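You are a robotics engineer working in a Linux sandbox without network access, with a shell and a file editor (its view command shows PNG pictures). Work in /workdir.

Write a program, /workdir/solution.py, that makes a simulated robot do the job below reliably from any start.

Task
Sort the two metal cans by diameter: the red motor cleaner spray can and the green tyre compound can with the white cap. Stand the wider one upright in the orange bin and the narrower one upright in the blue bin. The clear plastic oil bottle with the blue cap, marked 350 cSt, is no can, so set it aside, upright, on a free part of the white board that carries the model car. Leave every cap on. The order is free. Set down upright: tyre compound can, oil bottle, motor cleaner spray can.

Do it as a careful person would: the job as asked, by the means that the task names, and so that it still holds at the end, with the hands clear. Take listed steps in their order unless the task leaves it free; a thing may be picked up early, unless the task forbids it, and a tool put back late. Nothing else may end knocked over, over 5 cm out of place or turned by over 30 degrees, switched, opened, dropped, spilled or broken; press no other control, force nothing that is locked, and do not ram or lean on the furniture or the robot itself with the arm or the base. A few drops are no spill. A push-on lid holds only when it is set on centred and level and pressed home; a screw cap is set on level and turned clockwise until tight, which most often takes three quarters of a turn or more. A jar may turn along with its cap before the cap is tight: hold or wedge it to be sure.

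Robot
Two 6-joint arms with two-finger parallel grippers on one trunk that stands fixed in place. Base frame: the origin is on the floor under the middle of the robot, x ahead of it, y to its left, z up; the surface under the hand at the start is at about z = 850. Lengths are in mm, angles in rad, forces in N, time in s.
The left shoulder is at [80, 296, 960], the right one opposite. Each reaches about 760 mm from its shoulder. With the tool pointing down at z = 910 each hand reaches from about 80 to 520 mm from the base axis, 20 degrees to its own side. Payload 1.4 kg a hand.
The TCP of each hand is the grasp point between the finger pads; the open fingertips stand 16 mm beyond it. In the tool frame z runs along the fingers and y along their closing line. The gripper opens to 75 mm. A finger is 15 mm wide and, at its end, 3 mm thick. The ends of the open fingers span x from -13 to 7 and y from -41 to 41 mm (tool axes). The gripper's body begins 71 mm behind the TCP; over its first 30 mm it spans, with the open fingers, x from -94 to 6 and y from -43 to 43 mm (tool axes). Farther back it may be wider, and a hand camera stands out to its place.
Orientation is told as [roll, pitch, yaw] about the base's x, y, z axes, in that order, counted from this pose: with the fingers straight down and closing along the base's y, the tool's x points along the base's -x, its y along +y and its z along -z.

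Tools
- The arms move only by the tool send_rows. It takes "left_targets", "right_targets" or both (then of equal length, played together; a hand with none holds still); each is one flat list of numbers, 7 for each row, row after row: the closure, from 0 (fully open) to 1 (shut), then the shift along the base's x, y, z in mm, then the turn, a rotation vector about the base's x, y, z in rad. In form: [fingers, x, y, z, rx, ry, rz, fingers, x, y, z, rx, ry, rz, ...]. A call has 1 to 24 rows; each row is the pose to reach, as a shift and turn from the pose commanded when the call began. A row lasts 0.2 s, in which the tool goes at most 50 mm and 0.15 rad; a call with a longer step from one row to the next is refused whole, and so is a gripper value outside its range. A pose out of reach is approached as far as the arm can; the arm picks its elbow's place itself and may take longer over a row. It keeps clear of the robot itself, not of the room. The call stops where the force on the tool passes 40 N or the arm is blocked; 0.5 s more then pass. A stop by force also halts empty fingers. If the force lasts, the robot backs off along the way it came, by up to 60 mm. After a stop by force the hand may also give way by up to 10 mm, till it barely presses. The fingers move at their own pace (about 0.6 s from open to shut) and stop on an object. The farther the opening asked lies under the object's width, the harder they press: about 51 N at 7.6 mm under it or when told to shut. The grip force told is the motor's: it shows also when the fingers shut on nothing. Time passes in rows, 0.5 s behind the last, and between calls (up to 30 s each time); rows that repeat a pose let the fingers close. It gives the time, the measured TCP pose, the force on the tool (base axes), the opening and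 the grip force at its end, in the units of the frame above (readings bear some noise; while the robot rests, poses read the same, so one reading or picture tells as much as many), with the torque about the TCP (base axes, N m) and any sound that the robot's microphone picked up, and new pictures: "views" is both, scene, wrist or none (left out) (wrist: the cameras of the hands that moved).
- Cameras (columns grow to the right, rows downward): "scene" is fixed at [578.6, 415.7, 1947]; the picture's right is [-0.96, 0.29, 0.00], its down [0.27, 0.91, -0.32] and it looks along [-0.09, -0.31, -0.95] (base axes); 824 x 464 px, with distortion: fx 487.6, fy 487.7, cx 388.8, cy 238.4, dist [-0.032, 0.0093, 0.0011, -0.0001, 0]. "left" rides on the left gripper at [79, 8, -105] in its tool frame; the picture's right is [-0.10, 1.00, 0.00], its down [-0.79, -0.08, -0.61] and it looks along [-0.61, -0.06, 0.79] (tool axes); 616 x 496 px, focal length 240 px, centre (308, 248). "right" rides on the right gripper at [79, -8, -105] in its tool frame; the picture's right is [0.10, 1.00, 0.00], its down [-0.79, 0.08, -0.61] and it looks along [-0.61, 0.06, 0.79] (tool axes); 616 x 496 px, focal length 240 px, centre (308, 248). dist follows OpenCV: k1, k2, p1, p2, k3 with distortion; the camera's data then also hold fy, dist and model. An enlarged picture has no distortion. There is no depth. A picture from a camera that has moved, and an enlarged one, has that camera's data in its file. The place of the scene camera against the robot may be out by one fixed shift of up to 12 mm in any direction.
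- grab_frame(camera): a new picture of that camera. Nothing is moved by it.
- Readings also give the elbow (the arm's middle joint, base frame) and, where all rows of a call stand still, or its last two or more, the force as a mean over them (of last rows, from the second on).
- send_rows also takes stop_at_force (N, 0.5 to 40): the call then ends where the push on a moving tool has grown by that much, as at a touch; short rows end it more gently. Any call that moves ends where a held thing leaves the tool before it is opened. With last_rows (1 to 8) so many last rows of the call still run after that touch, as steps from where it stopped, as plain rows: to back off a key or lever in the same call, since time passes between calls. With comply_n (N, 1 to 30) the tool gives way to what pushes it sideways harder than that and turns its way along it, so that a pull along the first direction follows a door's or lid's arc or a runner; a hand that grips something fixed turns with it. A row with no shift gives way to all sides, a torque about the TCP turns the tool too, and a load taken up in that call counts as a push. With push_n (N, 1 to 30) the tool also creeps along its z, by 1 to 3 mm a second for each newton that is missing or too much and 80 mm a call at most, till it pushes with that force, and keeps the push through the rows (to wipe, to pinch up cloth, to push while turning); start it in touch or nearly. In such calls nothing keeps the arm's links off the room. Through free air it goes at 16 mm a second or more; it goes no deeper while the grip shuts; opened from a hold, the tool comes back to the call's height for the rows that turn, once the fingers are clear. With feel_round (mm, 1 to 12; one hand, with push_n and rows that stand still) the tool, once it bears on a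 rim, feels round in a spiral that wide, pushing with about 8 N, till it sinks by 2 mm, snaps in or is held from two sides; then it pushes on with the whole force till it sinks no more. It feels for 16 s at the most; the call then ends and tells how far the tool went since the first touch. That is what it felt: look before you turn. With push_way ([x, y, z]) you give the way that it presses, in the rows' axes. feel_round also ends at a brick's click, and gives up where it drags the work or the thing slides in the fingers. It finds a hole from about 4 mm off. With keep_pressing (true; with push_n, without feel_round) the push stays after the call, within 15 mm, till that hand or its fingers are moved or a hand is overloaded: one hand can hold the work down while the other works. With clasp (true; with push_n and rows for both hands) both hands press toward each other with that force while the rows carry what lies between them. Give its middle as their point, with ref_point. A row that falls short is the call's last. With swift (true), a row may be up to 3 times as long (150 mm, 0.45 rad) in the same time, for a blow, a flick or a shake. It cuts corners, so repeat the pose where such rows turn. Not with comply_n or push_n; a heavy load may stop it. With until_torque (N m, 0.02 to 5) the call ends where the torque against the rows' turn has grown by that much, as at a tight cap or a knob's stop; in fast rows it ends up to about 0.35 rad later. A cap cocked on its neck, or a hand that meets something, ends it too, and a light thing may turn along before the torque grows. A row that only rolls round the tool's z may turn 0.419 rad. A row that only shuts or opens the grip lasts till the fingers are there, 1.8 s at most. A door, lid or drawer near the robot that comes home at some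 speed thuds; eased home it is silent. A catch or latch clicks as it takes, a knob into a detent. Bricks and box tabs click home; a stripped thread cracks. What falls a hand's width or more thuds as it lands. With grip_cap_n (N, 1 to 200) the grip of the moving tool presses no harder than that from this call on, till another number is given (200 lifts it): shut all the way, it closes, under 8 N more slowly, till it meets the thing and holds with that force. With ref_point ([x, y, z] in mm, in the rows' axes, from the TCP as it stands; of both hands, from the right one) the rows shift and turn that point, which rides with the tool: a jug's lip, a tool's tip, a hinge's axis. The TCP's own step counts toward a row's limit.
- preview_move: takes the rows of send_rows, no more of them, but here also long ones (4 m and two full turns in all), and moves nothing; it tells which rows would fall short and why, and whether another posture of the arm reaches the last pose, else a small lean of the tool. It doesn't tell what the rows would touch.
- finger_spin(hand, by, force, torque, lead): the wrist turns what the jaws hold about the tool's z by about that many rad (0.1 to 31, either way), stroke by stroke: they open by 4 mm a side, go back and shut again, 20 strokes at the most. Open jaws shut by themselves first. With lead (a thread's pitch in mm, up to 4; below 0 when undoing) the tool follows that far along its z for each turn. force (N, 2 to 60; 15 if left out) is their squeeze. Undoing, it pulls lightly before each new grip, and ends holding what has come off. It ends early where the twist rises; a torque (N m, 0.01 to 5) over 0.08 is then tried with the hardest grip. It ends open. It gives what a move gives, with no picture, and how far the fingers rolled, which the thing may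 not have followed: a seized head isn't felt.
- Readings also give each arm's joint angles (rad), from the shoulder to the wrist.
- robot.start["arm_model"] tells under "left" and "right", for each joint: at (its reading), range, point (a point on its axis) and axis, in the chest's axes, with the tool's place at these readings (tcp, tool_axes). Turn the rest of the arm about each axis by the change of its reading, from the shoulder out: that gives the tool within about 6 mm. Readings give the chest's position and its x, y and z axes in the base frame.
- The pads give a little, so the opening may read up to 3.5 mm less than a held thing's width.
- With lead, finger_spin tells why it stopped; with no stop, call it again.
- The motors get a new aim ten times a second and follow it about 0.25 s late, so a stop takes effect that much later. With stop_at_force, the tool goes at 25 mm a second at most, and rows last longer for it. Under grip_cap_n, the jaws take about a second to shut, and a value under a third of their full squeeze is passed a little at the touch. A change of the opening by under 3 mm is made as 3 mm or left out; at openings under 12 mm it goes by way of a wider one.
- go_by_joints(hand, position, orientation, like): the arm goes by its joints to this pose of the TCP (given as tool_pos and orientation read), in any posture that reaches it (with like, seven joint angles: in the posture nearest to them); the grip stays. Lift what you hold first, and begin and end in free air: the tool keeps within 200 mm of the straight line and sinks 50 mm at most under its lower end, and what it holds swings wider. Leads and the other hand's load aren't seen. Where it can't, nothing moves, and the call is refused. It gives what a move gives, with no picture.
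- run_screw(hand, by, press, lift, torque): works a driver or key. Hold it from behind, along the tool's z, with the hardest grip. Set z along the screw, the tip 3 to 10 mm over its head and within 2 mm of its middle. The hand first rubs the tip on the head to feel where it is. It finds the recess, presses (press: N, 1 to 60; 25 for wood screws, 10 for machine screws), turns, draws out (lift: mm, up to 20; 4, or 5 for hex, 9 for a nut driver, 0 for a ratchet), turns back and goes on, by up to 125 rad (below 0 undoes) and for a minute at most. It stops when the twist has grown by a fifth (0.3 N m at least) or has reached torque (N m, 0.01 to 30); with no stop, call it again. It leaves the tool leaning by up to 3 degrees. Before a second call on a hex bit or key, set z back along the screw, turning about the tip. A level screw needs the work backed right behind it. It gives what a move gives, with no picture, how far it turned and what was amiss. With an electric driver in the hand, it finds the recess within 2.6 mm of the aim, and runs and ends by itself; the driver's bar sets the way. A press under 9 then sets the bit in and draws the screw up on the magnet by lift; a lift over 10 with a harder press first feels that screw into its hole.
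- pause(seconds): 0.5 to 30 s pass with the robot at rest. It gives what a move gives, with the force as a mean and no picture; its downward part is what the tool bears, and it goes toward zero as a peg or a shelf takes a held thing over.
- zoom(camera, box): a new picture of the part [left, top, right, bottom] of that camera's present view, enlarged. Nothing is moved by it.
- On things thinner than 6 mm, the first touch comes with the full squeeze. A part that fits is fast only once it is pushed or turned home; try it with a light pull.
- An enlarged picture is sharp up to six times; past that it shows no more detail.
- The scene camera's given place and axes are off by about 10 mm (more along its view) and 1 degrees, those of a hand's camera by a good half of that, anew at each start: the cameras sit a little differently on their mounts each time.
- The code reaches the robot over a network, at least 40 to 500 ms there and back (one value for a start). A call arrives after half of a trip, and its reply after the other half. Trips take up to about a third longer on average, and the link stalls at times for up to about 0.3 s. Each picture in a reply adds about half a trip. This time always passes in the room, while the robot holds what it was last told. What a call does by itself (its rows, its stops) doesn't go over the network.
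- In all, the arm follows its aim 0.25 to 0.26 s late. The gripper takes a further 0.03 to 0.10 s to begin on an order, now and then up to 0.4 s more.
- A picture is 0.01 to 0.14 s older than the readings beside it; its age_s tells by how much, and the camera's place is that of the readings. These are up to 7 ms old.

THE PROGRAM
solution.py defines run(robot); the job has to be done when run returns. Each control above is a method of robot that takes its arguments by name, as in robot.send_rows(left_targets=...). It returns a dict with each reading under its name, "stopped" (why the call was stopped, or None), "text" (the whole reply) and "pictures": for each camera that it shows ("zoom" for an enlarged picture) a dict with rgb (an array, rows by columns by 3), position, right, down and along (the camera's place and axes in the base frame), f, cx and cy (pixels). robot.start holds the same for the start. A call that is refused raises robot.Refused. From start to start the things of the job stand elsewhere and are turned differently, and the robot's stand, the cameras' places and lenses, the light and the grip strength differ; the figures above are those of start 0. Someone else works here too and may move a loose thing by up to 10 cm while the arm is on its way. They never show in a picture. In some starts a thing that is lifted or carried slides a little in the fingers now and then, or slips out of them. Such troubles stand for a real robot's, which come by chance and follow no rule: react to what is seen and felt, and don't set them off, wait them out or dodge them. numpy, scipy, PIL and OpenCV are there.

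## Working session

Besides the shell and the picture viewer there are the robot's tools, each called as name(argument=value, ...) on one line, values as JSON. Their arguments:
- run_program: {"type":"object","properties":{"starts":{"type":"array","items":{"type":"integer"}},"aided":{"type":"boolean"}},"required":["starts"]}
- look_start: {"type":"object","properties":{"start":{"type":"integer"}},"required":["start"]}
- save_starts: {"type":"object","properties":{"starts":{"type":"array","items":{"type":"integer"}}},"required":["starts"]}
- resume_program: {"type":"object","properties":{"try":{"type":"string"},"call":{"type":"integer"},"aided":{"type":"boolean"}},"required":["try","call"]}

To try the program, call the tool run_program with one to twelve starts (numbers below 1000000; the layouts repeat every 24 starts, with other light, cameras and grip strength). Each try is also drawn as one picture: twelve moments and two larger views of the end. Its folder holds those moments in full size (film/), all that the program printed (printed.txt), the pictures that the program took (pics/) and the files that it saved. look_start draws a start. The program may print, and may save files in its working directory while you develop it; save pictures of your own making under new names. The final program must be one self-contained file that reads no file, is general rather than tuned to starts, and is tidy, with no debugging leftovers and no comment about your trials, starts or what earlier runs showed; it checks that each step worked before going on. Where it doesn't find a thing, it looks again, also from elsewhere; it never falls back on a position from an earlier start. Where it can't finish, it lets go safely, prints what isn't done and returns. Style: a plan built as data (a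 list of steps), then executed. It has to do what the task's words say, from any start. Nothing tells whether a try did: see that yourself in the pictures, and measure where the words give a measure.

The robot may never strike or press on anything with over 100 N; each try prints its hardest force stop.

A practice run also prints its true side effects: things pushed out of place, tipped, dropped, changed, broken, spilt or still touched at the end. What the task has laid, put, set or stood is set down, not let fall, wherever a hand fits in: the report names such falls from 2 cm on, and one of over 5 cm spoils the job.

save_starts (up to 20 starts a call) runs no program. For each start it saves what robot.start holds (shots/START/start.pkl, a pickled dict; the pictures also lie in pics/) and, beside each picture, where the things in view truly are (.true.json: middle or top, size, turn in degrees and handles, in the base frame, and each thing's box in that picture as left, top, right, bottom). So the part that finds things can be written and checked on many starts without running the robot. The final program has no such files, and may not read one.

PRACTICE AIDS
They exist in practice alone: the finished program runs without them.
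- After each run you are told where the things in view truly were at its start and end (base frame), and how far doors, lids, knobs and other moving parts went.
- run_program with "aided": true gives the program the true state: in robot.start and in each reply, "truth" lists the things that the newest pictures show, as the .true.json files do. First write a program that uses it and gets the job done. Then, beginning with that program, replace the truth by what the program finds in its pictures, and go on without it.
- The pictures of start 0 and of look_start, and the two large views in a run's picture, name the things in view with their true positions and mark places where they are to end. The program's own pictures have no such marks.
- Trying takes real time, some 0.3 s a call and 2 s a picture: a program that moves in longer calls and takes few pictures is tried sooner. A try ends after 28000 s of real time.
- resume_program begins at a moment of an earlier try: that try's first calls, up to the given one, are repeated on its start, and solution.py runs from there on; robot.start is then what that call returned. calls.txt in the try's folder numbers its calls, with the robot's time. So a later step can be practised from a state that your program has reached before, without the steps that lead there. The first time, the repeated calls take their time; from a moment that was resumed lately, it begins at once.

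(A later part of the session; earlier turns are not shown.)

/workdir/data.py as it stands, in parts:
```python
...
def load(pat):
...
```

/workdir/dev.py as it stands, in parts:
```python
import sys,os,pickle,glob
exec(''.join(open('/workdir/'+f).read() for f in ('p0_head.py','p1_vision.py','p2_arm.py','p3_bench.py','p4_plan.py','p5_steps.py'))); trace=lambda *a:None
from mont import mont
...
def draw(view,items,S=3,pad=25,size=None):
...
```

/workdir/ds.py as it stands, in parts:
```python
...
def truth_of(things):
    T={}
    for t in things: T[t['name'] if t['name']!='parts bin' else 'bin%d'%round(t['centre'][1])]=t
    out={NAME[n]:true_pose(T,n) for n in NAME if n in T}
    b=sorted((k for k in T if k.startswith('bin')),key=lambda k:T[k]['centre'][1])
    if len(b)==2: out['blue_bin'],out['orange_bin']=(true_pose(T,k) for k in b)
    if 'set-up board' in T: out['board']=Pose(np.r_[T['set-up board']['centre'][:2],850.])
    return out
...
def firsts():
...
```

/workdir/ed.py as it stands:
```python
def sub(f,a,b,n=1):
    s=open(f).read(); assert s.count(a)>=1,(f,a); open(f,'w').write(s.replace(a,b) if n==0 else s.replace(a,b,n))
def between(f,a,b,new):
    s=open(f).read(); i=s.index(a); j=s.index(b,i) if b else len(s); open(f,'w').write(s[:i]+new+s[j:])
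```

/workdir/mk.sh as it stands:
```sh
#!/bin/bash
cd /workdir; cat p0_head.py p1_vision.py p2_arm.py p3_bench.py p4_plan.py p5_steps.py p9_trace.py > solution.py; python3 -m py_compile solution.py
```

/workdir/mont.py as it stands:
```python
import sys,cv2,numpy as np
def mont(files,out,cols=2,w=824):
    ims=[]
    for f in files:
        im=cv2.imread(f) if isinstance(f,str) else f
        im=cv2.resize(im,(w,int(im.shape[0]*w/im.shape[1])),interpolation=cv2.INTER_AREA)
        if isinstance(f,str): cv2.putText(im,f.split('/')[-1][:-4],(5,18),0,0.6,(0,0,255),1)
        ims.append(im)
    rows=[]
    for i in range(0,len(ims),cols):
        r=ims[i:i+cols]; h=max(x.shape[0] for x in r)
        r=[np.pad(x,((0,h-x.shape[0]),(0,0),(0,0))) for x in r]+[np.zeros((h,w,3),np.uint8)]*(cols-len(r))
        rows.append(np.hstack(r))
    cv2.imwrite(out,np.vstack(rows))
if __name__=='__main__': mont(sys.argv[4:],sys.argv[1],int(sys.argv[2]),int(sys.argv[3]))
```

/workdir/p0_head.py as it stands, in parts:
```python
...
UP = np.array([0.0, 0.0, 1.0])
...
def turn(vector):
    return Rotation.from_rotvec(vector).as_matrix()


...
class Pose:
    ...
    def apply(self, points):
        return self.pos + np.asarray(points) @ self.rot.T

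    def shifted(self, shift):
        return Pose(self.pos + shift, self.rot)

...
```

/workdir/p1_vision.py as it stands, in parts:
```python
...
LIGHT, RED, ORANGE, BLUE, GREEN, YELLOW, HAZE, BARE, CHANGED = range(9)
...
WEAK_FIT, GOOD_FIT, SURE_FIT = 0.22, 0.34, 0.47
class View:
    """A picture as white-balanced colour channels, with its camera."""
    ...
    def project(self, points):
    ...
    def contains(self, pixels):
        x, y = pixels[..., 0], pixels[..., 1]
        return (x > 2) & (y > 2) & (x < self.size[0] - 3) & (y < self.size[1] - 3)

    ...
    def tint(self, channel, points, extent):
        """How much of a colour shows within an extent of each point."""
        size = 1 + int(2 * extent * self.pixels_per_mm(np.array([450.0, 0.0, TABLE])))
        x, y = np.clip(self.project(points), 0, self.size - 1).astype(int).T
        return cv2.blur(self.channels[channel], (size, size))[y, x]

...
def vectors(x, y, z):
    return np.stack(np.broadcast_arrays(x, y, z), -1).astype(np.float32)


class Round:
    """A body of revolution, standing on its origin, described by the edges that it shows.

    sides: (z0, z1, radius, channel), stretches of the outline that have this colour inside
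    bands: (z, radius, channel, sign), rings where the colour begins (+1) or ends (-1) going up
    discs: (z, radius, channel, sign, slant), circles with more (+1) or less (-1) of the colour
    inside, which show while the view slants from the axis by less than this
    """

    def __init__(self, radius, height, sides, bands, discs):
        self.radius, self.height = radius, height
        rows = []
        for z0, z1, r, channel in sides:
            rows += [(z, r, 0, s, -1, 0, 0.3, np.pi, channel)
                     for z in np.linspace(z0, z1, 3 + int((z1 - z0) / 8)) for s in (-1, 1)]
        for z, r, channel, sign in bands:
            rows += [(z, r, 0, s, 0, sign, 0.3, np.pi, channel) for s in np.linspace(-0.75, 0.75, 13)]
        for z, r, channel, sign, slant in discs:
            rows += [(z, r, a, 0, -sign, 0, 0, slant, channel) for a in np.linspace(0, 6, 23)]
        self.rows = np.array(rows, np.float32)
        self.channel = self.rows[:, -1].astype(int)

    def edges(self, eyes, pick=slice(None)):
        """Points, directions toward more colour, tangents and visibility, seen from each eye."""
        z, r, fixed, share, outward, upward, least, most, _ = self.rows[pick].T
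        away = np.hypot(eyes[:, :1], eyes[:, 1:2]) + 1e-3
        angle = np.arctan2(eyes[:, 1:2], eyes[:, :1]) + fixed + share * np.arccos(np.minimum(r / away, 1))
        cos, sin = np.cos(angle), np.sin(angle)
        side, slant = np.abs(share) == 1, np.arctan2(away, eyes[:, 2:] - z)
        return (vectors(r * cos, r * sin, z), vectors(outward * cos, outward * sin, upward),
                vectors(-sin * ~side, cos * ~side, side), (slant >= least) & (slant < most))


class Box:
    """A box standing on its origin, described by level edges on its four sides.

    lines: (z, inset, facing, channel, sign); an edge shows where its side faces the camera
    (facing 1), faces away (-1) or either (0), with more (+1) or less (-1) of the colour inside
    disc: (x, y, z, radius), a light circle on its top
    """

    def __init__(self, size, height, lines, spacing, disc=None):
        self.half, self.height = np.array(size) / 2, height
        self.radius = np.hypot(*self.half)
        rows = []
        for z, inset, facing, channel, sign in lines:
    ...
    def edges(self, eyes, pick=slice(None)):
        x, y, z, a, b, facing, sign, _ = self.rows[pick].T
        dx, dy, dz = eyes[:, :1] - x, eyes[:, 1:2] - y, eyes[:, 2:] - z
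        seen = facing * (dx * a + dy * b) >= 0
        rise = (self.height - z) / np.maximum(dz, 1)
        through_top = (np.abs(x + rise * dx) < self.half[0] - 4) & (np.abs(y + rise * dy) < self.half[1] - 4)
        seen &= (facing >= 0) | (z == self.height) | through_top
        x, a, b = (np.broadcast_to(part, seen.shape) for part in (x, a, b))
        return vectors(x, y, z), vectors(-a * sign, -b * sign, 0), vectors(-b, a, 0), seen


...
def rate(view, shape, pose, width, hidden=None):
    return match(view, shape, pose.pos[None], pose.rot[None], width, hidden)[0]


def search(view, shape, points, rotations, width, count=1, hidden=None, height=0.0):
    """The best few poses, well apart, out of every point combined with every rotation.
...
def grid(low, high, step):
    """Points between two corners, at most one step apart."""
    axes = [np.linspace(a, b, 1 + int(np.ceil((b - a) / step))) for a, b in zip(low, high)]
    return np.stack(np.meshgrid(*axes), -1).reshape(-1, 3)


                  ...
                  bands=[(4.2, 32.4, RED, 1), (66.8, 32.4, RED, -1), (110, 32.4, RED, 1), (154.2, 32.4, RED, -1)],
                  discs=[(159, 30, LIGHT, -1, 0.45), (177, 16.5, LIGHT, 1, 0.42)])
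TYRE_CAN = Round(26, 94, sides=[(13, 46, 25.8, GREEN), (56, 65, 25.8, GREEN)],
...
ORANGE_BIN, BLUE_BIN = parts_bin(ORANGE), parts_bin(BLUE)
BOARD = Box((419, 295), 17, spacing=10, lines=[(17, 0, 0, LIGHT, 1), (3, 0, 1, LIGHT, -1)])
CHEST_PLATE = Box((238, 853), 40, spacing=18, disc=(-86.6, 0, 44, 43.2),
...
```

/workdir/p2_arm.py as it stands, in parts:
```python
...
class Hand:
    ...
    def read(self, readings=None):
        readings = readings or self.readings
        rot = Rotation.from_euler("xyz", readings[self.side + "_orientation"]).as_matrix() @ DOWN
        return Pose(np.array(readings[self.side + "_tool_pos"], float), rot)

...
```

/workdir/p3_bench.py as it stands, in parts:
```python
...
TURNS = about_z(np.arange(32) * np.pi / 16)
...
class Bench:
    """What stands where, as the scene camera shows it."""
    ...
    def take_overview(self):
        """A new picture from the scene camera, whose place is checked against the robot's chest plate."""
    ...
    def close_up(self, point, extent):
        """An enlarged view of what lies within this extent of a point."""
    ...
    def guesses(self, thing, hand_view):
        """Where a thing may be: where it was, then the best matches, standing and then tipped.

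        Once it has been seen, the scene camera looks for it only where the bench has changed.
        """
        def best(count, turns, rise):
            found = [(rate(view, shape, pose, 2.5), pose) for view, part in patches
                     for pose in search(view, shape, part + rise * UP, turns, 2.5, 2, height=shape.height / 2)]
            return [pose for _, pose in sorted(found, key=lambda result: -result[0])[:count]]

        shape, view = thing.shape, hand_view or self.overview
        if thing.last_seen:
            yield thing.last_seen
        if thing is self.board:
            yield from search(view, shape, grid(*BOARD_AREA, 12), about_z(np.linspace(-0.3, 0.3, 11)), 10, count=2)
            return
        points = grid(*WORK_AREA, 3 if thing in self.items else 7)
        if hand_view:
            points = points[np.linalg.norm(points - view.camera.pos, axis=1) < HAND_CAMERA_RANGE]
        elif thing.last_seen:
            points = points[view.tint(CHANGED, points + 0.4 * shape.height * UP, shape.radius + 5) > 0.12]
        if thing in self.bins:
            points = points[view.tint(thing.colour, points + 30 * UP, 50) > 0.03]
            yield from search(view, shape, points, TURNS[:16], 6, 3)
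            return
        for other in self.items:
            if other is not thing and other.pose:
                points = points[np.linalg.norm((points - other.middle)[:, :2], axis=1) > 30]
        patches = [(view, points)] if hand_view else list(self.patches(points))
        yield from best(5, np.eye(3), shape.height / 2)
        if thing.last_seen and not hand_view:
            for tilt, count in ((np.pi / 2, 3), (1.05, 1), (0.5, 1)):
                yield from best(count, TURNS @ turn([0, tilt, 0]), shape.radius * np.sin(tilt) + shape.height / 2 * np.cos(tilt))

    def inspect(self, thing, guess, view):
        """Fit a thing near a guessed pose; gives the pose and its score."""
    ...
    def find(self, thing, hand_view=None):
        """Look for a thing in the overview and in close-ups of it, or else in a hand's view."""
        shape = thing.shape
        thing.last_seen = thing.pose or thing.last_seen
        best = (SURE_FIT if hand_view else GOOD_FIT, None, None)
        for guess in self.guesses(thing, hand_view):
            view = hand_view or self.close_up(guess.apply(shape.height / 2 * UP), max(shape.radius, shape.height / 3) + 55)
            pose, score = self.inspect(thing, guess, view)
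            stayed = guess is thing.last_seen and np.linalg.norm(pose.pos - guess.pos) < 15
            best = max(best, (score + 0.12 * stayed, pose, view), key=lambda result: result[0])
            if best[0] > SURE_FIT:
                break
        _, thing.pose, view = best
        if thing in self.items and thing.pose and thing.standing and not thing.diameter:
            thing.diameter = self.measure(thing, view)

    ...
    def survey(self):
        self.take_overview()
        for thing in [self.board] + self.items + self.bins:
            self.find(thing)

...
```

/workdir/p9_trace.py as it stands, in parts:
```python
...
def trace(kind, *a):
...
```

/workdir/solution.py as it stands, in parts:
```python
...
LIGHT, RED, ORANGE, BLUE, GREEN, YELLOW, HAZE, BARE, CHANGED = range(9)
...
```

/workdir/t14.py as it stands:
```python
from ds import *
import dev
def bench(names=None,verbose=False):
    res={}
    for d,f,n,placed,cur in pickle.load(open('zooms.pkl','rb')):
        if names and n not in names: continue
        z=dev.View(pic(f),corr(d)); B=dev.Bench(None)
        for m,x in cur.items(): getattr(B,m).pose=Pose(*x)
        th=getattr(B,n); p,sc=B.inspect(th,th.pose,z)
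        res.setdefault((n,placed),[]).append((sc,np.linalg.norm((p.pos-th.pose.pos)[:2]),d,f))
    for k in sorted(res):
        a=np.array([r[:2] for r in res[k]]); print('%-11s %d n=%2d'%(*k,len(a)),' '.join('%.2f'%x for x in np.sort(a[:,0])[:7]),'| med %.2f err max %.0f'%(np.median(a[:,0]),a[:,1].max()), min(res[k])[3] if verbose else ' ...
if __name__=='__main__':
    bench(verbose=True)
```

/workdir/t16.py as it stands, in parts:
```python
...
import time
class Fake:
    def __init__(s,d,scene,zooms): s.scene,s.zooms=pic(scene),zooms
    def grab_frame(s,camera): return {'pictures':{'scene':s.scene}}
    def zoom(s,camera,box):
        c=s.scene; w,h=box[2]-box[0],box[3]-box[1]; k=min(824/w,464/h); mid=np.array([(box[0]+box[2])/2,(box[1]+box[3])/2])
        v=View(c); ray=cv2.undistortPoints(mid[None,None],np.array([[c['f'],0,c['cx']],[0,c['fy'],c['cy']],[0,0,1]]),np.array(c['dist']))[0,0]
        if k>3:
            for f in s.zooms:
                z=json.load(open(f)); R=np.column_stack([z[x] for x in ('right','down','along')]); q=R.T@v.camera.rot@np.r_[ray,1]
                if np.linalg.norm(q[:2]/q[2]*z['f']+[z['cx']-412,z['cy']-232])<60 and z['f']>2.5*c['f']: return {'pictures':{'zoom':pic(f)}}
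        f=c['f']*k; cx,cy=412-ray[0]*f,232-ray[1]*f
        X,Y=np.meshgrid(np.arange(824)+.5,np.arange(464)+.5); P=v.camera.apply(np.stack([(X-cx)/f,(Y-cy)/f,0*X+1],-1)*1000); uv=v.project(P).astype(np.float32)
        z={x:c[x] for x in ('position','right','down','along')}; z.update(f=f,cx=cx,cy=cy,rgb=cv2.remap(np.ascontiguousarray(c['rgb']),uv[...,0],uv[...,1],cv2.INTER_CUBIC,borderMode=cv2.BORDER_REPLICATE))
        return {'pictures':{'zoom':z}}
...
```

```bash
cd /workdir && ./mk.sh && cat > summ.py <<'E'
import sys,glob,re
for d in sorted(glob.glob('runs/%s_start*'%sys.argv[1]),key=lambda d:int(d.split('start')[1])):
    L=open(d+'/trace.txt').read().split('\n')
    ins=[l for l in L if l.startswith('inspect')]; ns=sum(l=='step survey' for l in L)
    low=[(l.split()[1][:4],l.split()[-1]) for l in ins if float(l.split()[-1])<0.47]
    si=[(l.split()[1],l.split()[2][:4],int(re.search(r'off (\d+)',l)[1]),float(re.search(r'score (\S+)',l)[1])) for l in L if l.startswith('sight')]
    lo=[(l.split()[1],float(l.split()[-1])) for l in L if l.startswith('load') and float(l.split()[-1])<0.4]
    F=max([sum(float(x)**2 for x in re.search(r'F \[(.*?)\]',l)[1].split(','))**.5 for l in L if l.startswith('send')]+[0])
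    print(d[5:],'surveys',ns,'extra',len(ins)-6*ns,'Fmax %.0f'%F,'low',' '.join(a+b for a,b in low[:8]),'| sight',' '.join('%s:%s:%d:%.2f'%x for x in si if x[2]>22 or x[3]<0.3),'| load',' '.join('%s:%.2f'%x for x in lo))
E
```

```text
(no output)
```

run_program(starts=[1,12,15,17], aided=true)

```text
start 1: the program ran to its end; ended at 165 s after 144 calls; force stops 0; side effects: none; picture: runs/013_start1/film.png
truly, at the start (base frame, mm): tyre compound can middle [527.0, -30.0, 897.0], turned -90.0 degrees; parts bin middle [376.0, -67.0, 875.0], turned 18.0 degrees; damper oil bottle middle [516.0, 64.0, 905.0], turned -11.0 degrees; set-up board middle [808.0, 150.0, 860.0], turned -90.0 degrees; motor cleaner can middle [499.0, 293.0, 939.0], turned 123.0 degrees; parts bin middle [441.0, 436.0, 875.0], turned 74.0 degrees; measuring cup middle [380.0, 170.0, 879.0], turned -90.0 degrees; spray button middle [499.0, 293.0, 1037.0], slid to -0.0 (shut 0.0, open 3.0); dusting brush middle [638.0, -344.0, 858.0], turned -20.0 degrees; spur gear middle [660.0, -204.0, 859.0], turned -90.0 degrees; parts tray middle [660.0, -180.0, 863.0], turned -90.0 degrees; tools drawer middle [481.0, -450.0, 652.0], slid to 0.0 (shut 0.0, open 380.0); dauber cap middle [526.0, -30.0, 907.0], turned -90.0 degrees; spur gear middle [660.0, -154.0, 859.0], turned -90.0 degrees; oil bottle cap middle [516.0, 64.0, 955.0], turned -11.0 degrees; rear axle middle [649.0, 142.0, 904.0], turned to 0.0 degrees (shut 0.0, open 360.0)
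truly, at the end (base frame, mm): tyre compound can middle [382.0, -62.0, 899.0], turned -92.0 degrees; parts bin middle [377.0, -66.0, 875.0], turned 18.0 degrees; damper oil bottle middle [647.0, 251.0, 922.0], turned 15.0 degrees; set-up board middle [808.0, 150.0, 860.0], turned -90.0 degrees; motor cleaner can middle [446.0, 440.0, 943.0], turned 141.0 degrees; parts bin middle [443.0, 437.0, 875.0], turned 74.0 degrees; spray button middle [446.0, 440.0, 1041.0], slid to -0.0 (shut 0.0, open 3.0)
truly, parts that move: spray button slides from 0 (shut) to 3 (open) mm: -0 at the start, -0 to -0 on the way, -0 at the end; tools drawer slides from 0 (shut) to 380 (open) mm: 0 at the start, 0 to 0 on the way, 0 at the end; rear axle turns from 0 (shut) to 360 (open) degrees: 0 at the start, 0 to 0 on the way, 0 at the end; wheel hub turns from 0 (shut) to 360 (open) degrees: 0 at the start, 0 to 0 on the way, 0 at the end; pinion gear turns from 0 (shut) to 360 (open) degrees: -0 at the start, -0 to -0 on the way, -0 at the end; lap timer reset key slides from 0 (shut) to 1 (open) mm: -0 at the start, -0 to -0 on the way, -0 at the end
Done: the motor cleaner spray can (67 mm across) stands in its place, the orange bin.
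Done: the tyre compound can (52 mm across) stands in its place, the blue bin.
Done: the oil bottle (37 mm across) stands in its place, the white board.

start 12: the program ran to its end; ended at 192 s after 170 calls; force stops 0; side effects: none; picture: runs/013_start12/film.png
truly, at the start (base frame, mm): tyre compound can middle [527.0, 20.0, 897.0], turned -90.0 degrees; parts bin middle [390.0, -107.0, 875.0], turned -140.0 degrees; damper oil bottle middle [391.0, 156.0, 905.0], turned -113.0 degrees; set-up board middle [808.0, 200.0, 860.0], turned -90.0 degrees; motor cleaner can middle [519.0, 275.0, 941.0], turned 98.0 degrees; parts bin middle [400.0, 450.0, 875.0], turned 167.0 degrees; measuring cup middle [380.0, 220.0, 879.0], turned -90.0 degrees; oil bottle cap middle [391.0, 156.0, 955.0], turned -113.0 degrees; dusting brush middle [638.0, -294.0, 858.0], turned -20.0 degrees; spray button middle [514.0, 275.0, 1038.0], slid to -0.0 (shut 0.0, open 3.0); tools drawer middle [481.0, -400.0, 652.0], slid to 0.0 (shut 0.0, open 380.0); spur gear middle [660.0, -154.0, 859.0], turned -90.0 degrees; parts tray middle [660.0, -130.0, 863.0], turned -90.0 degrees; spur gear middle [660.0, -104.0, 859.0], turned -90.0 degrees; dauber cap middle [526.0, 20.0, 907.0], turned -90.0 degrees; rear axle middle [649.0, 192.0, 904.0], turned to 0.0 degrees (shut 0.0, open 360.0)
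truly, at the end (base frame, mm): tyre compound can middle [398.0, -105.0, 899.0], turned -96.0 degrees; parts bin middle [392.0, -106.0, 875.0], turned -140.0 degrees; damper oil bottle middle [657.0, 308.0, 922.0], turned -90.0 degrees; set-up board middle [808.0, 200.0, 860.0], turned -90.0 degrees; motor cleaner can middle [407.0, 453.0, 943.0], turned 119.0 degrees; parts bin middle [402.0, 451.0, 875.0], turned 167.0 degrees; spray button middle [407.0, 453.0, 1041.0], slid to -0.0 (shut 0.0, open 3.0)
truly, parts that move: spray button slides from 0 (shut) to 3 (open) mm: -0 at the start, -0 to -0 on the way, -0 at the end; tools drawer slides from 0 (shut) to 380 (open) mm: 0 at the start, 0 to 0 on the way, 0 at the end; rear axle turns from 0 (shut) to 360 (open) degrees: 0 at the start, 0 to 0 on the way, 0 at the end; wheel hub turns from 0 (shut) to 360 (open) degrees: 0 at the start, 0 to 0 on the way, 0 at the end; pinion gear turns from 0 (shut) to 360 (open) degrees: -0 at the start, -0 to -0 on the way, -0 at the end
Setback: the tyre compound can slipped out of the hand.
Done: the motor cleaner spray can (68 mm across) stands in its place, the orange bin.
Done: the tyre compound can (52 mm across) stands in its place, the blue bin.
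Done: the oil bottle (37 mm across) stands in its place, the white board.

start 15: the program ran to its end; ended at 264 s after 255 calls; force stops 0; side effects: none; picture: runs/013_start15/film.png
truly, at the start (base frame, mm): tyre compound can middle [527.0, -280.0, 897.0], turned -90.0 degrees; parts bin middle [360.0, -208.0, 875.0], turned 3.0 degrees; damper oil bottle middle [499.0, -213.0, 905.0], turned 81.0 degrees; set-up board middle [808.0, -100.0, 860.0], turned -90.0 degrees; motor cleaner can middle [516.0, -14.0, 939.0], turned 81.0 degrees; parts bin middle [339.0, 164.0, 875.0], turned 77.0 degrees; dauber cap middle [526.0, -280.0, 907.0], turned -90.0 degrees; oil bottle cap middle [499.0, -213.0, 955.0], turned 81.0 degrees; battery pack middle [650.0, 320.0, 862.0], turned -83.0 degrees; spur gear middle [660.0, -404.0, 859.0], turned -90.0 degrees; parts tray middle [660.0, -430.0, 863.0], turned -90.0 degrees; lap timer reset key middle [658.0, 477.0, 866.0], slid to -0.0 (shut 0.0, open 1.0); battery pack middle [718.0, 275.0, 862.0], turned -86.0 degrees; measuring cup middle [380.0, -80.0, 879.0], turned -90.0 degrees; lap timer start key middle [658.0, 503.0, 866.0], slid to -0.0 (shut 0.0, open 1.0); dusting brush middle [638.0, -594.0, 858.0], turned -20.0 degrees
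truly, at the end (base frame, mm): tyre compound can middle [527.0, -280.0, 897.0], turned -90.0 degrees; parts bin middle [360.0, -208.0, 875.0], turned 3.0 degrees; damper oil bottle middle [499.0, -213.0, 905.0], turned 81.0 degrees; set-up board middle [808.0, -100.0, 860.0], turned -90.0 degrees; motor cleaner can middle [516.0, -14.0, 939.0], turned 81.0 degrees; parts bin middle [339.0, 164.0, 875.0], turned 77.0 degrees
truly, parts that move: lap timer reset key slides from 0 (shut) to 1 (open) mm: -0 at the start, -0 to -0 on the way, -0 at the end; lap timer start key slides from 0 (shut) to 1 (open) mm: -0 at the start, -0 to -0 on the way, -0 at the end; spray button slides from 0 (shut) to 3 (open) mm: -0 at the start, -0 to -0 on the way, -0 at the end; wheel hub turns from 0 (shut) to 360 (open) degrees: 0 at the start, 0 to 0 on the way, 0 at the end; rear axle turns from 0 (shut) to 360 (open) degrees: 0 at the start, 0 to 0 on the way, 0 at the end; pinion gear turns from 0 (shut) to 360 (open) degrees: -0 at the start, -0 to -0 on the way, -0 at the end
Setback: the motor cleaner spray can is not where it was.
Setback: the motor cleaner spray can is not where it was.
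Setback: the motor cleaner spray can is not where it was.
Setback: the motor cleaner spray can is not where it was.
Setback: the motor cleaner spray can is not where it was.
Setback: the motor cleaner spray can is not where it was.
NOT done: the motor cleaner spray can does not stand in its place.
NOT done: the tyre compound can does not stand in its place.
NOT done: the oil bottle does not stand in its place.

start 17: the program ran to its end; ended at 466 s after 553 calls; force stops 0; side effects: motor cleaner tipped; parts bin was pushed out of place; picture: runs/013_start17/film.png
truly, at the start (base frame, mm): tyre compound can middle [527.0, -80.0, 897.0], turned -90.0 degrees; parts bin middle [338.0, -171.0, 875.0], turned -89.0 degrees; damper oil bottle middle [530.0, 116.0, 905.0], turned -114.0 degrees; set-up board middle [808.0, 100.0, 860.0], turned -90.0 degrees; motor cleaner can middle [517.0, 254.0, 939.0], turned 78.0 degrees; parts bin middle [376.0, 320.0, 875.0], turned -27.0 degrees; dauber cap middle [526.0, -80.0, 907.0], turned -90.0 degrees; spray button middle [517.0, 254.0, 1037.0], slid to -0.0 (shut 0.0, open 3.0); spur gear middle [660.0, -254.0, 859.0], turned -90.0 degrees; dusting brush middle [638.0, -394.0, 858.0], turned -20.0 degrees; parts tray middle [660.0, -230.0, 863.0], turned -90.0 degrees; spur gear middle [660.0, -204.0, 859.0], turned -90.0 degrees; measuring cup middle [380.0, 120.0, 879.0], turned -90.0 degrees; battery pack middle [650.0, 520.0, 862.0], turned -83.0 degrees; oil bottle cap middle [530.0, 116.0, 955.0], turned -114.0 degrees; battery pack middle [718.0, 475.0, 862.0], turned -86.0 degrees
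truly, at the end (base frame, mm): tyre compound can middle [527.0, -80.0, 897.0], turned -90.0 degrees; parts bin middle [338.0, -171.0, 875.0], turned -89.0 degrees; damper oil bottle middle [652.0, 212.0, 922.0], turned -92.0 degrees; set-up board middle [808.0, 100.0, 860.0], turned -90.0 degrees; motor cleaner can middle [533.0, 423.0, 885.0], turned -148.0 degrees; parts bin middle [-133.0, 420.0, 25.0], turned -3.0 degrees; spray button middle [471.0, 498.0, 882.0], slid to -0.0 (shut 0.0, open 3.0)
truly, parts that move: spray button slides from 0 (shut) to 3 (open) mm: -0 at the start, -0 to -0 on the way, -0 at the end; wheel hub turns from 0 (shut) to 360 (open) degrees: 0 at the start, 0 to 0 on the way, 0 at the end; rear axle turns from 0 (shut) to 360 (open) degrees: 0 at the start, 0 to 0 on the way, 0 at the end; pinion gear turns from 0 (shut) to 360 (open) degrees: -0 at the start, -0 to -0 on the way, -0 at the end
Setback: the motor cleaner spray can is not where it was.
Setback: the motor cleaner spray can is not where it was.
Setback: the motor cleaner spray can is not where it was.
Setback: the motor cleaner spray can is not where it was.
Setback: the motor cleaner spray can is not where it was.
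Setback: the motor cleaner spray can is not where it was.
NOT done: the motor cleaner spray can does not stand in its place.
NOT done: the tyre compound can does not stand in its place.
Done: the oil bottle (37 mm across) stands in its place, the white board.
```

```bash
cd /workdir && python3 summ.py 013
```

```text
013_start1 surveys 4 extra 0 Fmax 14 low oran0.41 oran0.41 oran0.42 | sight 16:oran:2:0.28 | load 
013_start12 surveys 5 extra 6 Fmax 10 low whit0.38 whit0.06 tyre0.39 tyre0.22 tyre0.0 tyre0.05 tyre0.07 blue0.37 | sight  | load 
013_start15 surveys 7 extra 103 Fmax 8 low whit0.33 whit0.26 tyre0.32 tyre0.16 tyre0.11 tyre0.2 tyre0.23 whit0.32 | sight 1:moto:61:0.10 2:tyre:20:0.19 3:oil:29:0.84 4:moto:1:0.00 5:tyre:23:0.16 7:moto:1:0.01 8:moto:45:0.02 9:moto:5:0.23 11:moto:1:0.00 13:moto:2:0.01 14:moto:12:0.27 16:moto:0:0.00 18:moto:1:0.01 19:moto:11:0.26 21:moto:0:-0.01 23:moto:1:0.01 24:moto:12:0.26 26:moto:0:-0.01 28:moto:0:0.01 29:moto:12:0.26 31:moto:1:-0.00 | load 
013_start17 surveys 8 extra 191 Fmax 12 low whit0.3 whit0.22 tyre0.16 tyre0.21 tyre0.21 tyre0.11 tyre0.24 whit0.3 | sight 1:moto:10:0.09 3:moto:0:-0.00 4:oil:32:0.15 5:oran:45:-0.13 7:moto:42:0.12 8:moto:3:0.09 10:moto:0:0.00 12:moto:43:0.11 13:moto:3:0.09 15:moto:0:-0.00 17:moto:47:0.12 18:moto:4:0.09 20:moto:0:-0.00 22:moto:45:0.11 23:moto:5:0.09 25:moto:0:0.00 27:moto:2:-0.02 28:moto:6:0.09 30:moto:0:-0.00 32:moto:23:0.03 33:moto:6:0.09 35:moto:0:-0.00 53:moto:16:0.03 55:moto:0:0.00 | load 
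```

```bash
cd /workdir && for s in 15 17; do grep '^inspect\|^plate' runs/013_start$s/trace.txt | head -13 | cut -c1-90; done; ls runs/013_start17/pics/*zoom.png | head -24 | sed 's/.*\///; s/_zoom.png//' | tr '\n' ' '; python3 - <<'E'
from mont import *
import glob
z=sorted(glob.glob('runs/013_start17/pics/*zoom.png')); y=sorted(glob.glob('runs/013_start15/pics/*zoom.png'))
mont([sorted(glob.glob('runs/013_start17/pics/*scene.png'))[1],z[0],z[14],sorted(glob.glob('runs/013_start15/pics/*scene.png'))[1],y[0],y[14]],'v/a.png',3,520)
E
```

```text
plate 0.63 [ 1.02 -5.39 -2.54]
inspect white board [ 786.54 -395.19  849.94] [ 0. -0.  1.] 0.33
inspect white board [ 688.52 -396.61  850.01] [-0. -0.  1.] 0.26
inspect motor cleaner spray can [ 520.91 -282.49  849.91] [0.   0.01 1.  ] 0.5
inspect tyre compound can [ 668.69 -386.36  850.01] [-0.   -0.03  1.  ] 0.32
inspect tyre compound can [ 649.44 -391.66  849.98] [-0.01  0.06  1.  ] 0.16
inspect tyre compound can [ 568.48 -112.12  850.  ] [-0.    0.01  1.  ] 0.11
inspect tyre compound can [ 649.   -114.83  850.01] [0.01 0.02 1.  ] 0.2
inspect tyre compound can [ 349.26 -267.68  850.  ] [-0. -0.  1.] 0.23
inspect oil bottle [ 498.57 -207.91  850.04] [0. 0. 1.] 0.76
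inspect orange bin [339.24 167.8  849.55] [-0.  0.  1.] 0.68
inspect blue bin [ 360.05 -203.08  849.7 ] [-0.  0.  1.] 0.62
inspect white board [ 786.72 -395.58  849.87] [0. 0. 1.] 0.32
plate 0.79 [ 22.15  -2.67 -16.7 ]
inspect white board [800.95 102.89 849.7 ] [-0.  0.  1.] 0.3
inspect white board [817.55 -82.51 849.92] [0. 0. 1.] 0.22
inspect motor cleaner spray can [545.26 -85.71 849.95] [0. 0. 1.] 0.52
inspect tyre compound can [ 655.68 -151.03  850.03] [ 0.02 -0.01  1.  ] 0.16
inspect tyre compound can [ 660.93 -192.76  849.99] [-0.01 -0.    1.  ] 0.21
inspect tyre compound can [ 687.91 -261.34  850.  ] [ 0.01 -0.    1.  ] 0.21
inspect tyre compound can [671.35 103.87 850.01] [ 0.   -0.01  1.  ] 0.11
inspect tyre compound can [724.41  61.12 849.99] [0. 0. 1.] 0.24
inspect oil bottle [526.15 118.69 850.05] [-0.  0.  1.] 0.63
inspect orange bin [371.3  322.17 849.94] [0. 0. 1.] 0.66
inspect blue bin [ 333.67 -167.79  849.72] [-0. -0.  1.] 0.65
inspect white board [800.99 102.9  849.69] [-0.  0.  1.] 0.3
012 013 014 015 016 017 018 019 020 021 022 024 025 026 027 028 029 031 032 033 034 035 036 038 
```

View /workdir/v/a.png

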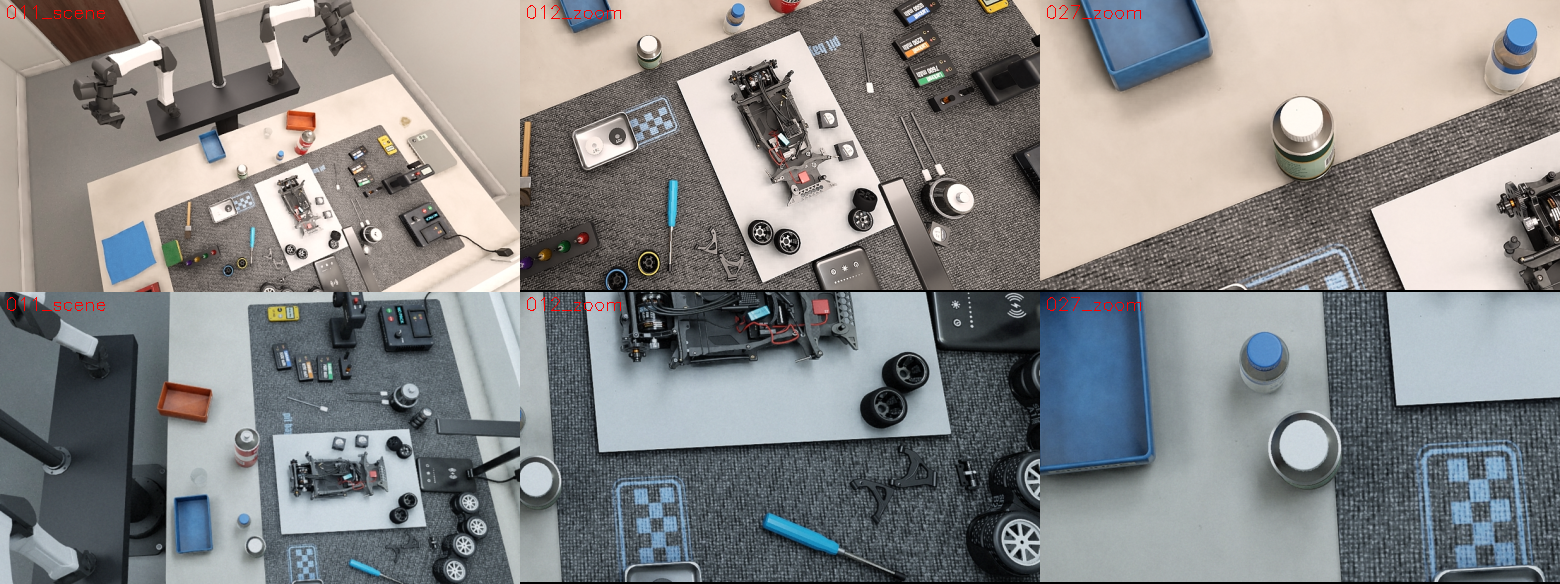

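```bash
cd /workdir && grep -h 'sight.*white' runs/013_start1/trace.txt runs/013_start12/trace.txt | cut -c1-110; for s in 1 9 12 13 14 15 16 17; do grep -m1 'inspect white' runs/012_start$s/trace.txt | awk '{printf "%s ",$NF}'; done; a=$(grep 'sight.*white' runs/013_start1/trace.txt | head -2 | awk '{printf "runs/013_start1/fit%03d_sight.jpg ",$2}'); python3 mont.py v/a.png 2 700 $a
```

```text
sight 27 white boar off 8 [8.8 8.5 4.6] [-0.3 -0.9  1.2] score 0.81 err [16.6 -0.5  3.6] [0.5 2.7 1.4]
sight 29 white boar off 1 [-0.1  0.6 -0.1] [ 0.1  0.  -0. ] score 0.66 err [16.7 -0.9  3.6] [0.6 2.7 1.3]
sight 40 white boar off 13 [13.8  6.2  2.3] [ 0.1 -2.1  0.4] score 0.84 err [ 0.2 -9.1 -7.8] [ 1.  -0.4 -1. ]
sight 42 white boar off 2 [-0.2  2.4 -1.9] [0.1 0.  0.1] score 0.79 err [ -1.2 -10.9  -8.7] [ 1.1 -0.4 -0.9]
0.79 0.42 0.37 0.33 0.76 0.3 0.7 0.3 
```

View /workdir/v/a.png

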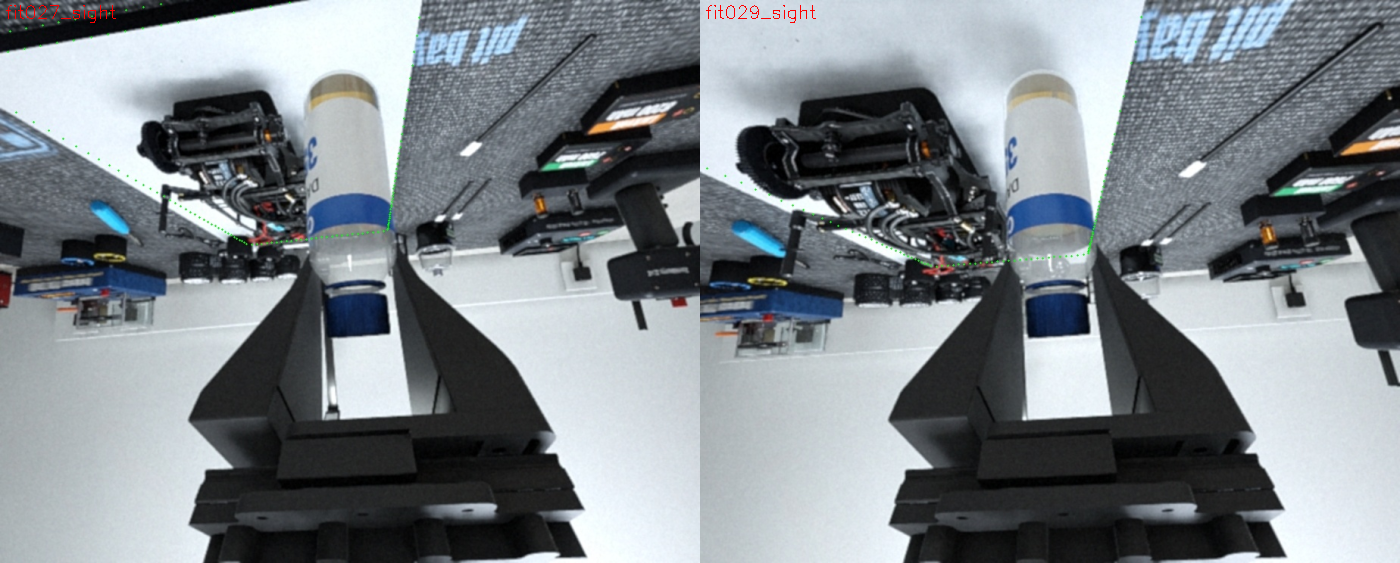

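```bash
cd /workdir && python3 - <<'E'
from ed import *
sub('p1_vision.py','''    (facing 1), faces away (-1) or either (0), with more (+1) or less (-1) of the colour inside''','''    (facing 1), does so squarely (2), faces away (-1) or either (0), with more (+1) or less (-1)
    of the colour inside''')
sub('p1_vision.py','seen = facing * (dx * a + dy * b) >= 0','seen = facing * (dx * a + dy * b) >= 1.1 * dz * (facing == 2)')
sub('p1_vision.py','(3, 0, 1, LIGHT, -1)])','(3, 0, 2, LIGHT, -1)])')
sub('p1_vision.py','''    inside, which show while the view slants from the axis by less than this
    """

    def __init__(self, radius, height, sides, bands, discs):''','''    inside, which show while the view slants from the axis by less than this
    band_slant: the slant from which on the bands show
    """

    def __init__(self, radius, height, sides, bands, discs, band_slant=0.3):''')
sub('p1_vision.py','(z, r, 0, s, 0, sign, 0.3, np.pi, channel)','(z, r, 0, s, 0, sign, band_slant, np.pi, channel)')
sub('p1_vision.py','''        return (vectors(r * cos, r * sin, z), vectors(outward * cos, outward * sin, upward),
''','''        upward = upward * np.maximum(1, 0.5 * (least < 0.3) / np.maximum(slant, 0.08))
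        return (vectors(r * cos, r * sin, z), vectors(outward * cos, outward * sin, upward),
''')
sub('p1_vision.py','(177, 16.5, LIGHT, 1, 0.42)])','(177, 16.5, LIGHT, 1, 0.42)], band_slant=0.09)')
sub('p3_bench.py','''        """Where a thing may be: where it was, then the best matches, standing and then tipped.
''','''        """Lists of poses that a thing may have: where it was, then the best matches standing, then tipped.
''')
sub('p3_bench.py','            yield thing.last_seen','            yield [thing.last_seen]')
sub('p3_bench.py','yield from search(view, shape, grid(*BOARD','yield search(view, shape, grid(*BOARD')
sub('p3_bench.py','yield from search(view, shape, points, TURNS','yield search(view, shape, points, TURNS')
sub('p3_bench.py','yield from best(5,','yield best(4,')
sub('p3_bench.py','''            for tilt, count in ((np.pi / 2, 3), (1.05, 1), (0.5, 1)):
                yield from best(count, TURNS @ turn([0, tilt, 0]), shape.radius * np.sin(tilt) + shape.height / 2 * np.cos(tilt))
''','''            yield [pose for tilt, count in ((np.pi / 2, 3), (1.05, 1), (0.5, 1)) for pose in best(
                count, TURNS @ turn([0, tilt, 0]), shape.radius * np.sin(tilt) + shape.height / 2 * np.cos(tilt))]
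''')
between('p3_bench.py','        for guess in self.guesses(thing, hand_view):','        _, thing.pose, view = best','''        for guesses in self.guesses(thing, hand_view):
            for guess in guesses:
                view = hand_view or self.close_up(guess.apply(shape.height / 2 * UP), max(shape.radius, shape.height / 3) + 55)
                pose, score = self.inspect(thing, guess, view)
                stayed = guess is thing.last_seen and np.linalg.norm(pose.pos - guess.pos) < 15
                best = max(best, (score + 0.12 * stayed, pose, view), key=lambda result: result[0])
            if best[0] > SURE_FIT:
                break
''')
between('t16.py','class Fake',None,'''import dev
class Fake:
    def __init__(s,scene,zooms): s.set(scene,zooms)
    def set(s,scene,zooms): s.scene,s.zooms=pic(scene),sorted((pic(z) for z in zooms),key=lambda z:z['f'])
    def grab_frame(s,camera): return {'pictures':{'scene':s.scene}}
    def zoom(s,camera,box):
        c=s.scene; w,h=box[2]-box[0],box[3]-box[1]; k=min(824/w,464/h); mid=np.array([(box[0]+box[2])/2,(box[1]+box[3])/2])
        ray=cv2.undistortPoints(mid[None,None],np.array([[c['f'],0,c['cx']],[0,c['fy'],c['cy']],[0,0,1]]),np.array(c['dist']))[0,0]
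        f=c['f']*k; cx,cy=412-ray[0]*f,232-ray[1]*f
        X,Y=np.meshgrid(np.arange(824)+.5,np.arange(464)+.5); R=np.column_stack([c[x] for x in ('right','down','along')])
        D=(np.stack([(X-cx)/f,(Y-cy)/f,0*X+1],-1)@R.T).astype(np.float32); out=None
        for z in [c]+s.zooms:
            v=View.__new__(View); v.data=z; v.camera=Pose(np.zeros(3),np.column_stack([z[x] for x in ('right','down','along')])); v.size=np.array(z['rgb'].shape[1::-1])
            if out is not None and not v.contains(v.project(D[::40,::40]*1000)).any(): continue
            uv=v.project(D*1000).astype(np.float32); src=np.ascontiguousarray(z['rgb'])
            if z['f']>1.3*f: src=cv2.GaussianBlur(src,(0,0),0.5*z['f']/f)
            im=cv2.remap(src,uv[...,0],uv[...,1],cv2.INTER_CUBIC,borderMode=cv2.BORDER_REPLICATE)
            out=im if out is None else np.where(v.contains(uv)[...,None],im,out)
        z={x:c[x] for x in ('position','right','down','along')}; z.update(f=f,cx=cx,cy=cy,rgb=out)
        return {'pictures':{'zoom':z}}
num=lambda f:int(f.split('/')[-1].split('_')[0])
def surveys(d):
    sc=sorted(glob.glob(d+'/pics/*_scene.json'),key=num)[1:]; zs=glob.glob(d+'/pics/*_zoom.json')
    return [(f,[z for z in zs if num(f)<num(z)<(num(sc[i+1]) if i+1<len(sc) else 1e9)]) for i,f in enumerate(sc)]
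if __name__=='__main__':
  for s,d,v,T in firsts():
    if len(sys.argv)>1 and str(s) not in sys.argv[1:]: continue
    log={}
    dev.trace=lambda k,*a: log.setdefault(a[0],[]).append((a[3],a[1])) if k=='inspect' else None
    B=dev.Bench(Fake(*surveys(d)[0])); t=time.time(); B.survey(); out=[]
    for n in T:
        th=getattr(B,n); L=log.get(th.name,[]); ok=[np.linalg.norm((p-T[n].pos)[:2])<15 for _,p in L]
        out.append('%s %.2f/%.2f%s'%(n[:3],max([x[0] for x,o in zip(L,ok) if o],default=0),max([x[0] for x,o in zip(L,ok) if not o],default=0),'' if th.pose and np.linalg.norm((th.pose.pos-T[n].pos)[:2])<15 else '!!!'))
    print('%2d %s %.0fs'%(s,d[5:8],time.time()-t),' '.join(out),flush=True)
''')
E
python3 t14.py | cut -c1-80; python3 t16.py
```

```text
blue_bin    0 n= 8 0.61 0.63 0.65 0.67 0.69 0.71 0.73 | med 0.68 err max 7 runs/
blue_bin    1 n= 3 0.51 0.62 0.69 | med 0.62 err max 7 runs/012_start14/pics/164
bottle      0 n= 8 0.63 0.65 0.70 0.74 0.75 0.75 0.75 | med 0.75 err max 7 runs/
bottle      1 n= 8 0.44 0.46 0.54 0.57 0.59 0.73 0.75 | med 0.58 err max 6 runs/
orange_bin  0 n= 8 0.65 0.65 0.65 0.68 0.68 0.68 0.69 | med 0.68 err max 8 runs/
orange_bin  1 n= 8 0.42 0.47 0.47 0.50 0.51 0.51 0.57 | med 0.50 err max 8 runs/
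spray_can   0 n= 8 0.52 0.65 0.71 0.72 0.73 0.74 0.74 | med 0.72 err max 7 runs/
spray_can   1 n= 8 0.60 0.60 0.61 0.61 0.62 0.74 0.78 | med 0.62 err max 8 runs/
tyre_can    0 n= 3 0.48 0.51 0.66 | med 0.51 err max 10 runs/012_start17/pics/01
tyre_can    1 n= 3 0.62 0.65 0.65 | med 0.65 err max 6 runs/012_start14/pics/164
17 013 32s spr 0.66/0.27 tyr 0.46/0.22 bot 0.63/0.47 blu 0.65/0.35 ora 0.68/0.45 boa 0.64/0.51
15 013 28s spr 0.68/0.29 tyr 0.79/0.29 bot 0.75/0.34 blu 0.64/0.19 ora 0.68/0.50 boa 0.68/0.55
12 013 24s spr 0.75/0.18 tyr 0.40/0.24 bot 0.75/0.46 blu 0.69/0.37 ora 0.57/0.35 boa 0.81/0.58
 1 013 29s spr 0.76/0.23 tyr 0.73/0.29 bot 0.70/0.48 blu 0.67/0.42 ora 0.65/0.31 boa 0.78/0.55
 9 012 17s spr 0.74/0.17 tyr 0.65/0.24 bot 0.75/0.30 blu 0.71/0.30 ora 0.69/0.39 boa 0.82/0.54
16 012 19s spr 0.53/0.21 tyr 0.63/0.29 bot 0.71/0.45 blu 0.73/0.25 ora 0.73/0.46 boa 0.69/0.53
14 012 17s spr 0.65/0.17 tyr 0.50/0.21 bot 0.70/0.35 blu 0.58/0.36 ora 0.66/0.32 boa 0.79/0.56
13 012 21s spr 0.78/0.23 tyr 0.75/0.17 bot 0.75/0.40 blu 0.72/0.22 ora 0.65/0.43 boa 0.68/0.62
 7 011 16s spr 0.68/0.27 tyr 0.76/0.21 bot 0.74/0.36 blu 0.72/0.33 ora 0.76/0.38 boa 0.74/0.34
 5 011 15s spr 0.68/0.23 tyr 0.74/0.25 bot 0.75/0.37 blu 0.65/0.27 ora 0.74/0.50 boa 0.88/0.53
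 3 011 18s spr 0.66/0.17 tyr 0.74/0.12 bot 0.58/0.25 blu 0.61/0.41 ora 0.72/0.45 boa 0.67/0.52
 8 010 16s spr 0.72/0.14 tyr 0.62/0.17 bot 0.66/0.28 blu 0.66/0.30 ora 0.56/0.29 boa 0.68/0.54
 6 010 16s spr 0.68/0.32 tyr 0.79/0.25 bot 0.76/0.41 blu 0.00/0.27!!! ora 0.77/0.35 boa 0.78/0.55
 4 010 15s spr 0.57/0.21 tyr 0.62/0.18 bot 0.75/0.47 blu 0.65/0.24 ora 0.71/0.00 boa 0.81/0.61
 2 010 14s spr 0.71/0.21 tyr 0.80/0.30 bot 0.74/0.42 blu 0.78/0.00 ora 0.78/0.44 boa 0.79/0.59
 0 008 16s spr 0.62/0.18 tyr 0.73/0.20 bot 0.56/0.45 blu 0.54/0.27 ora 0.67/0.32 boa 0.86/0.53
```

```bash
cd /workdir && cat > t17.py <<'E'
from t16 import *
ims=[]
for s,d,v,T in firsts():
    n={6:'blue_bin',12:'tyre_can',13:'board',17:'tyre_can'}.get(s)
    if not n: continue
    B=dev.Bench(Fake(*surveys(d)[0])); B.take_overview(); th=getattr(B,n); sh=th.shape
    z=B.close_up(T[n].apply(sh.height/2*UP),max(sh.radius,sh.height/3)+55); p,sc=B.inspect(th,T[n],z); print(s,n,sc,p.pos-T[n].pos,p.axis*100)
    if s==6:
        print([g.pos for G in B.guesses(th,None) for g in G],T[n].pos,B.overview.tint(BLUE,T[n].pos[None]+30*UP,50), dev.rate(B.overview,sh,p,6))
    ims.append(draw(z,[(sh,p)],S=2 if s!=13 else 1,pad=20))
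    if s==12: ims.append(draw(z,[(sh,T[n].shifted(p.pos-T[n].pos))],S=2,pad=20))
mont(ims,'v/a.png',5,310)
E
python3 t17.py
```

```text
17 tyre_can 0.6463252955463394 [-4.7  3.1 -2. ] [-5.7  0.4 99.8]
12 tyre_can 0.39933687211119184 [ 3.1 -4.8 -2. ] [-5.4 -1.1 99.8]
13 board 0.6841011810662321 [ 0.4 -2.8 -0.3] [  0.    0.1 100. ]
6 blue_bin 0.37031097535909446 [0.3 1.1 0.1] [ -0.2   0.  100. ]
[array([ 677. , -192.1,  850. ]), array([ 726. , -192.1,  850. ]), array([ 642. , -164.1,  850. ])] [ 439. -390.  850.] [0.4] 0.3941673891555801
```

View /workdir/v/a.png

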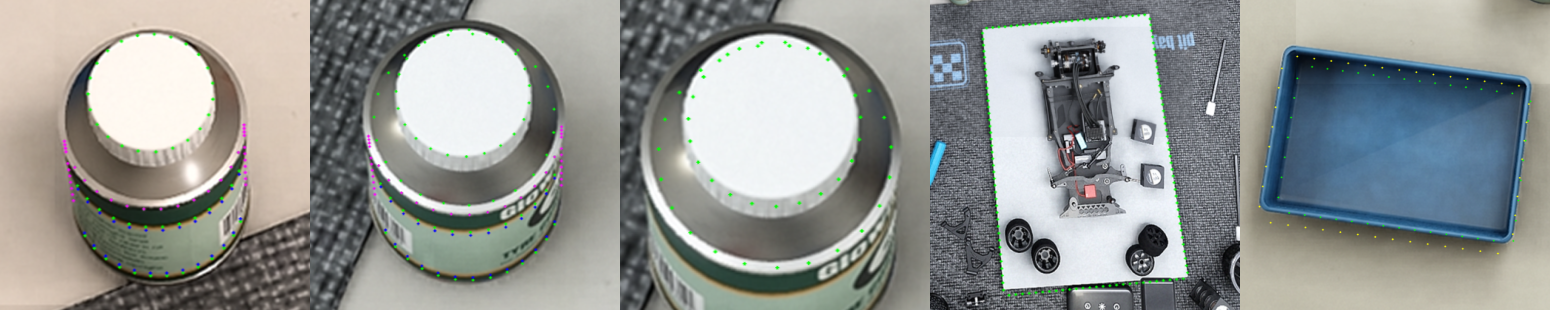

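```bash
cd /workdir && cat > t17.py <<'E'
from t16 import *
d='runs/010_start6'; T=truth_of(json.load(open('shots/6/pics/000_scene.true.json'))['things']); n='blue_bin'
B=dev.Bench(Fake(*surveys(d)[0])); B.take_overview(); th=getattr(B,n); sh=th.shape
z=B.close_up(T[n].apply(sh.height/2*UP),max(sh.radius,sh.height/3)+55); print(z.camera.pos,T[n].pos,T[n].rot[:,0])
for a in (0,1): print([round(float(dev.rate(z,sh,T[n].shifted(k*T[n].rot[:,a]),2.5)),2) for k in range(-14,15,2)])
p=T[n]
ims=[draw(z,[(sh,p)],S=3,pad=20),np.repeat(np.clip(z.channels[BLUE][...,None]*600,0,255),3,2).astype(np.uint8)]
mont(ims,'v/a.png',2,700)
E
python3 t17.py; grep -m3 'blue bin' runs/010_start6/trace.txt | cut -c1-100
```

```text
[ 519.  -375.6 2004.6] [ 439. -390.  850.] [0.1 1.  0. ]
[0.18, 0.18, 0.19, 0.19, 0.2, 0.23, 0.29, 0.44, 0.2, 0.11, 0.55, 0.49, 0.36, -0.06, -0.01]
[0.19, 0.17, 0.14, 0.13, 0.19, 0.2, 0.38, 0.44, 0.25, 0.04, 0.15, 0.22, 0.23, 0.27, 0.22]
inspect blue bin [ 673.75 -196.43  850.  ] [0. 0. 1.] 0.25
inspect blue bin [ 440.16 -382.57  850.01] [-0.01 -0.01  1.  ] 0.5
inspect blue bin [ 440.24 -382.46  850.  ] [-0.02 -0.01  1.  ] 0.49
```

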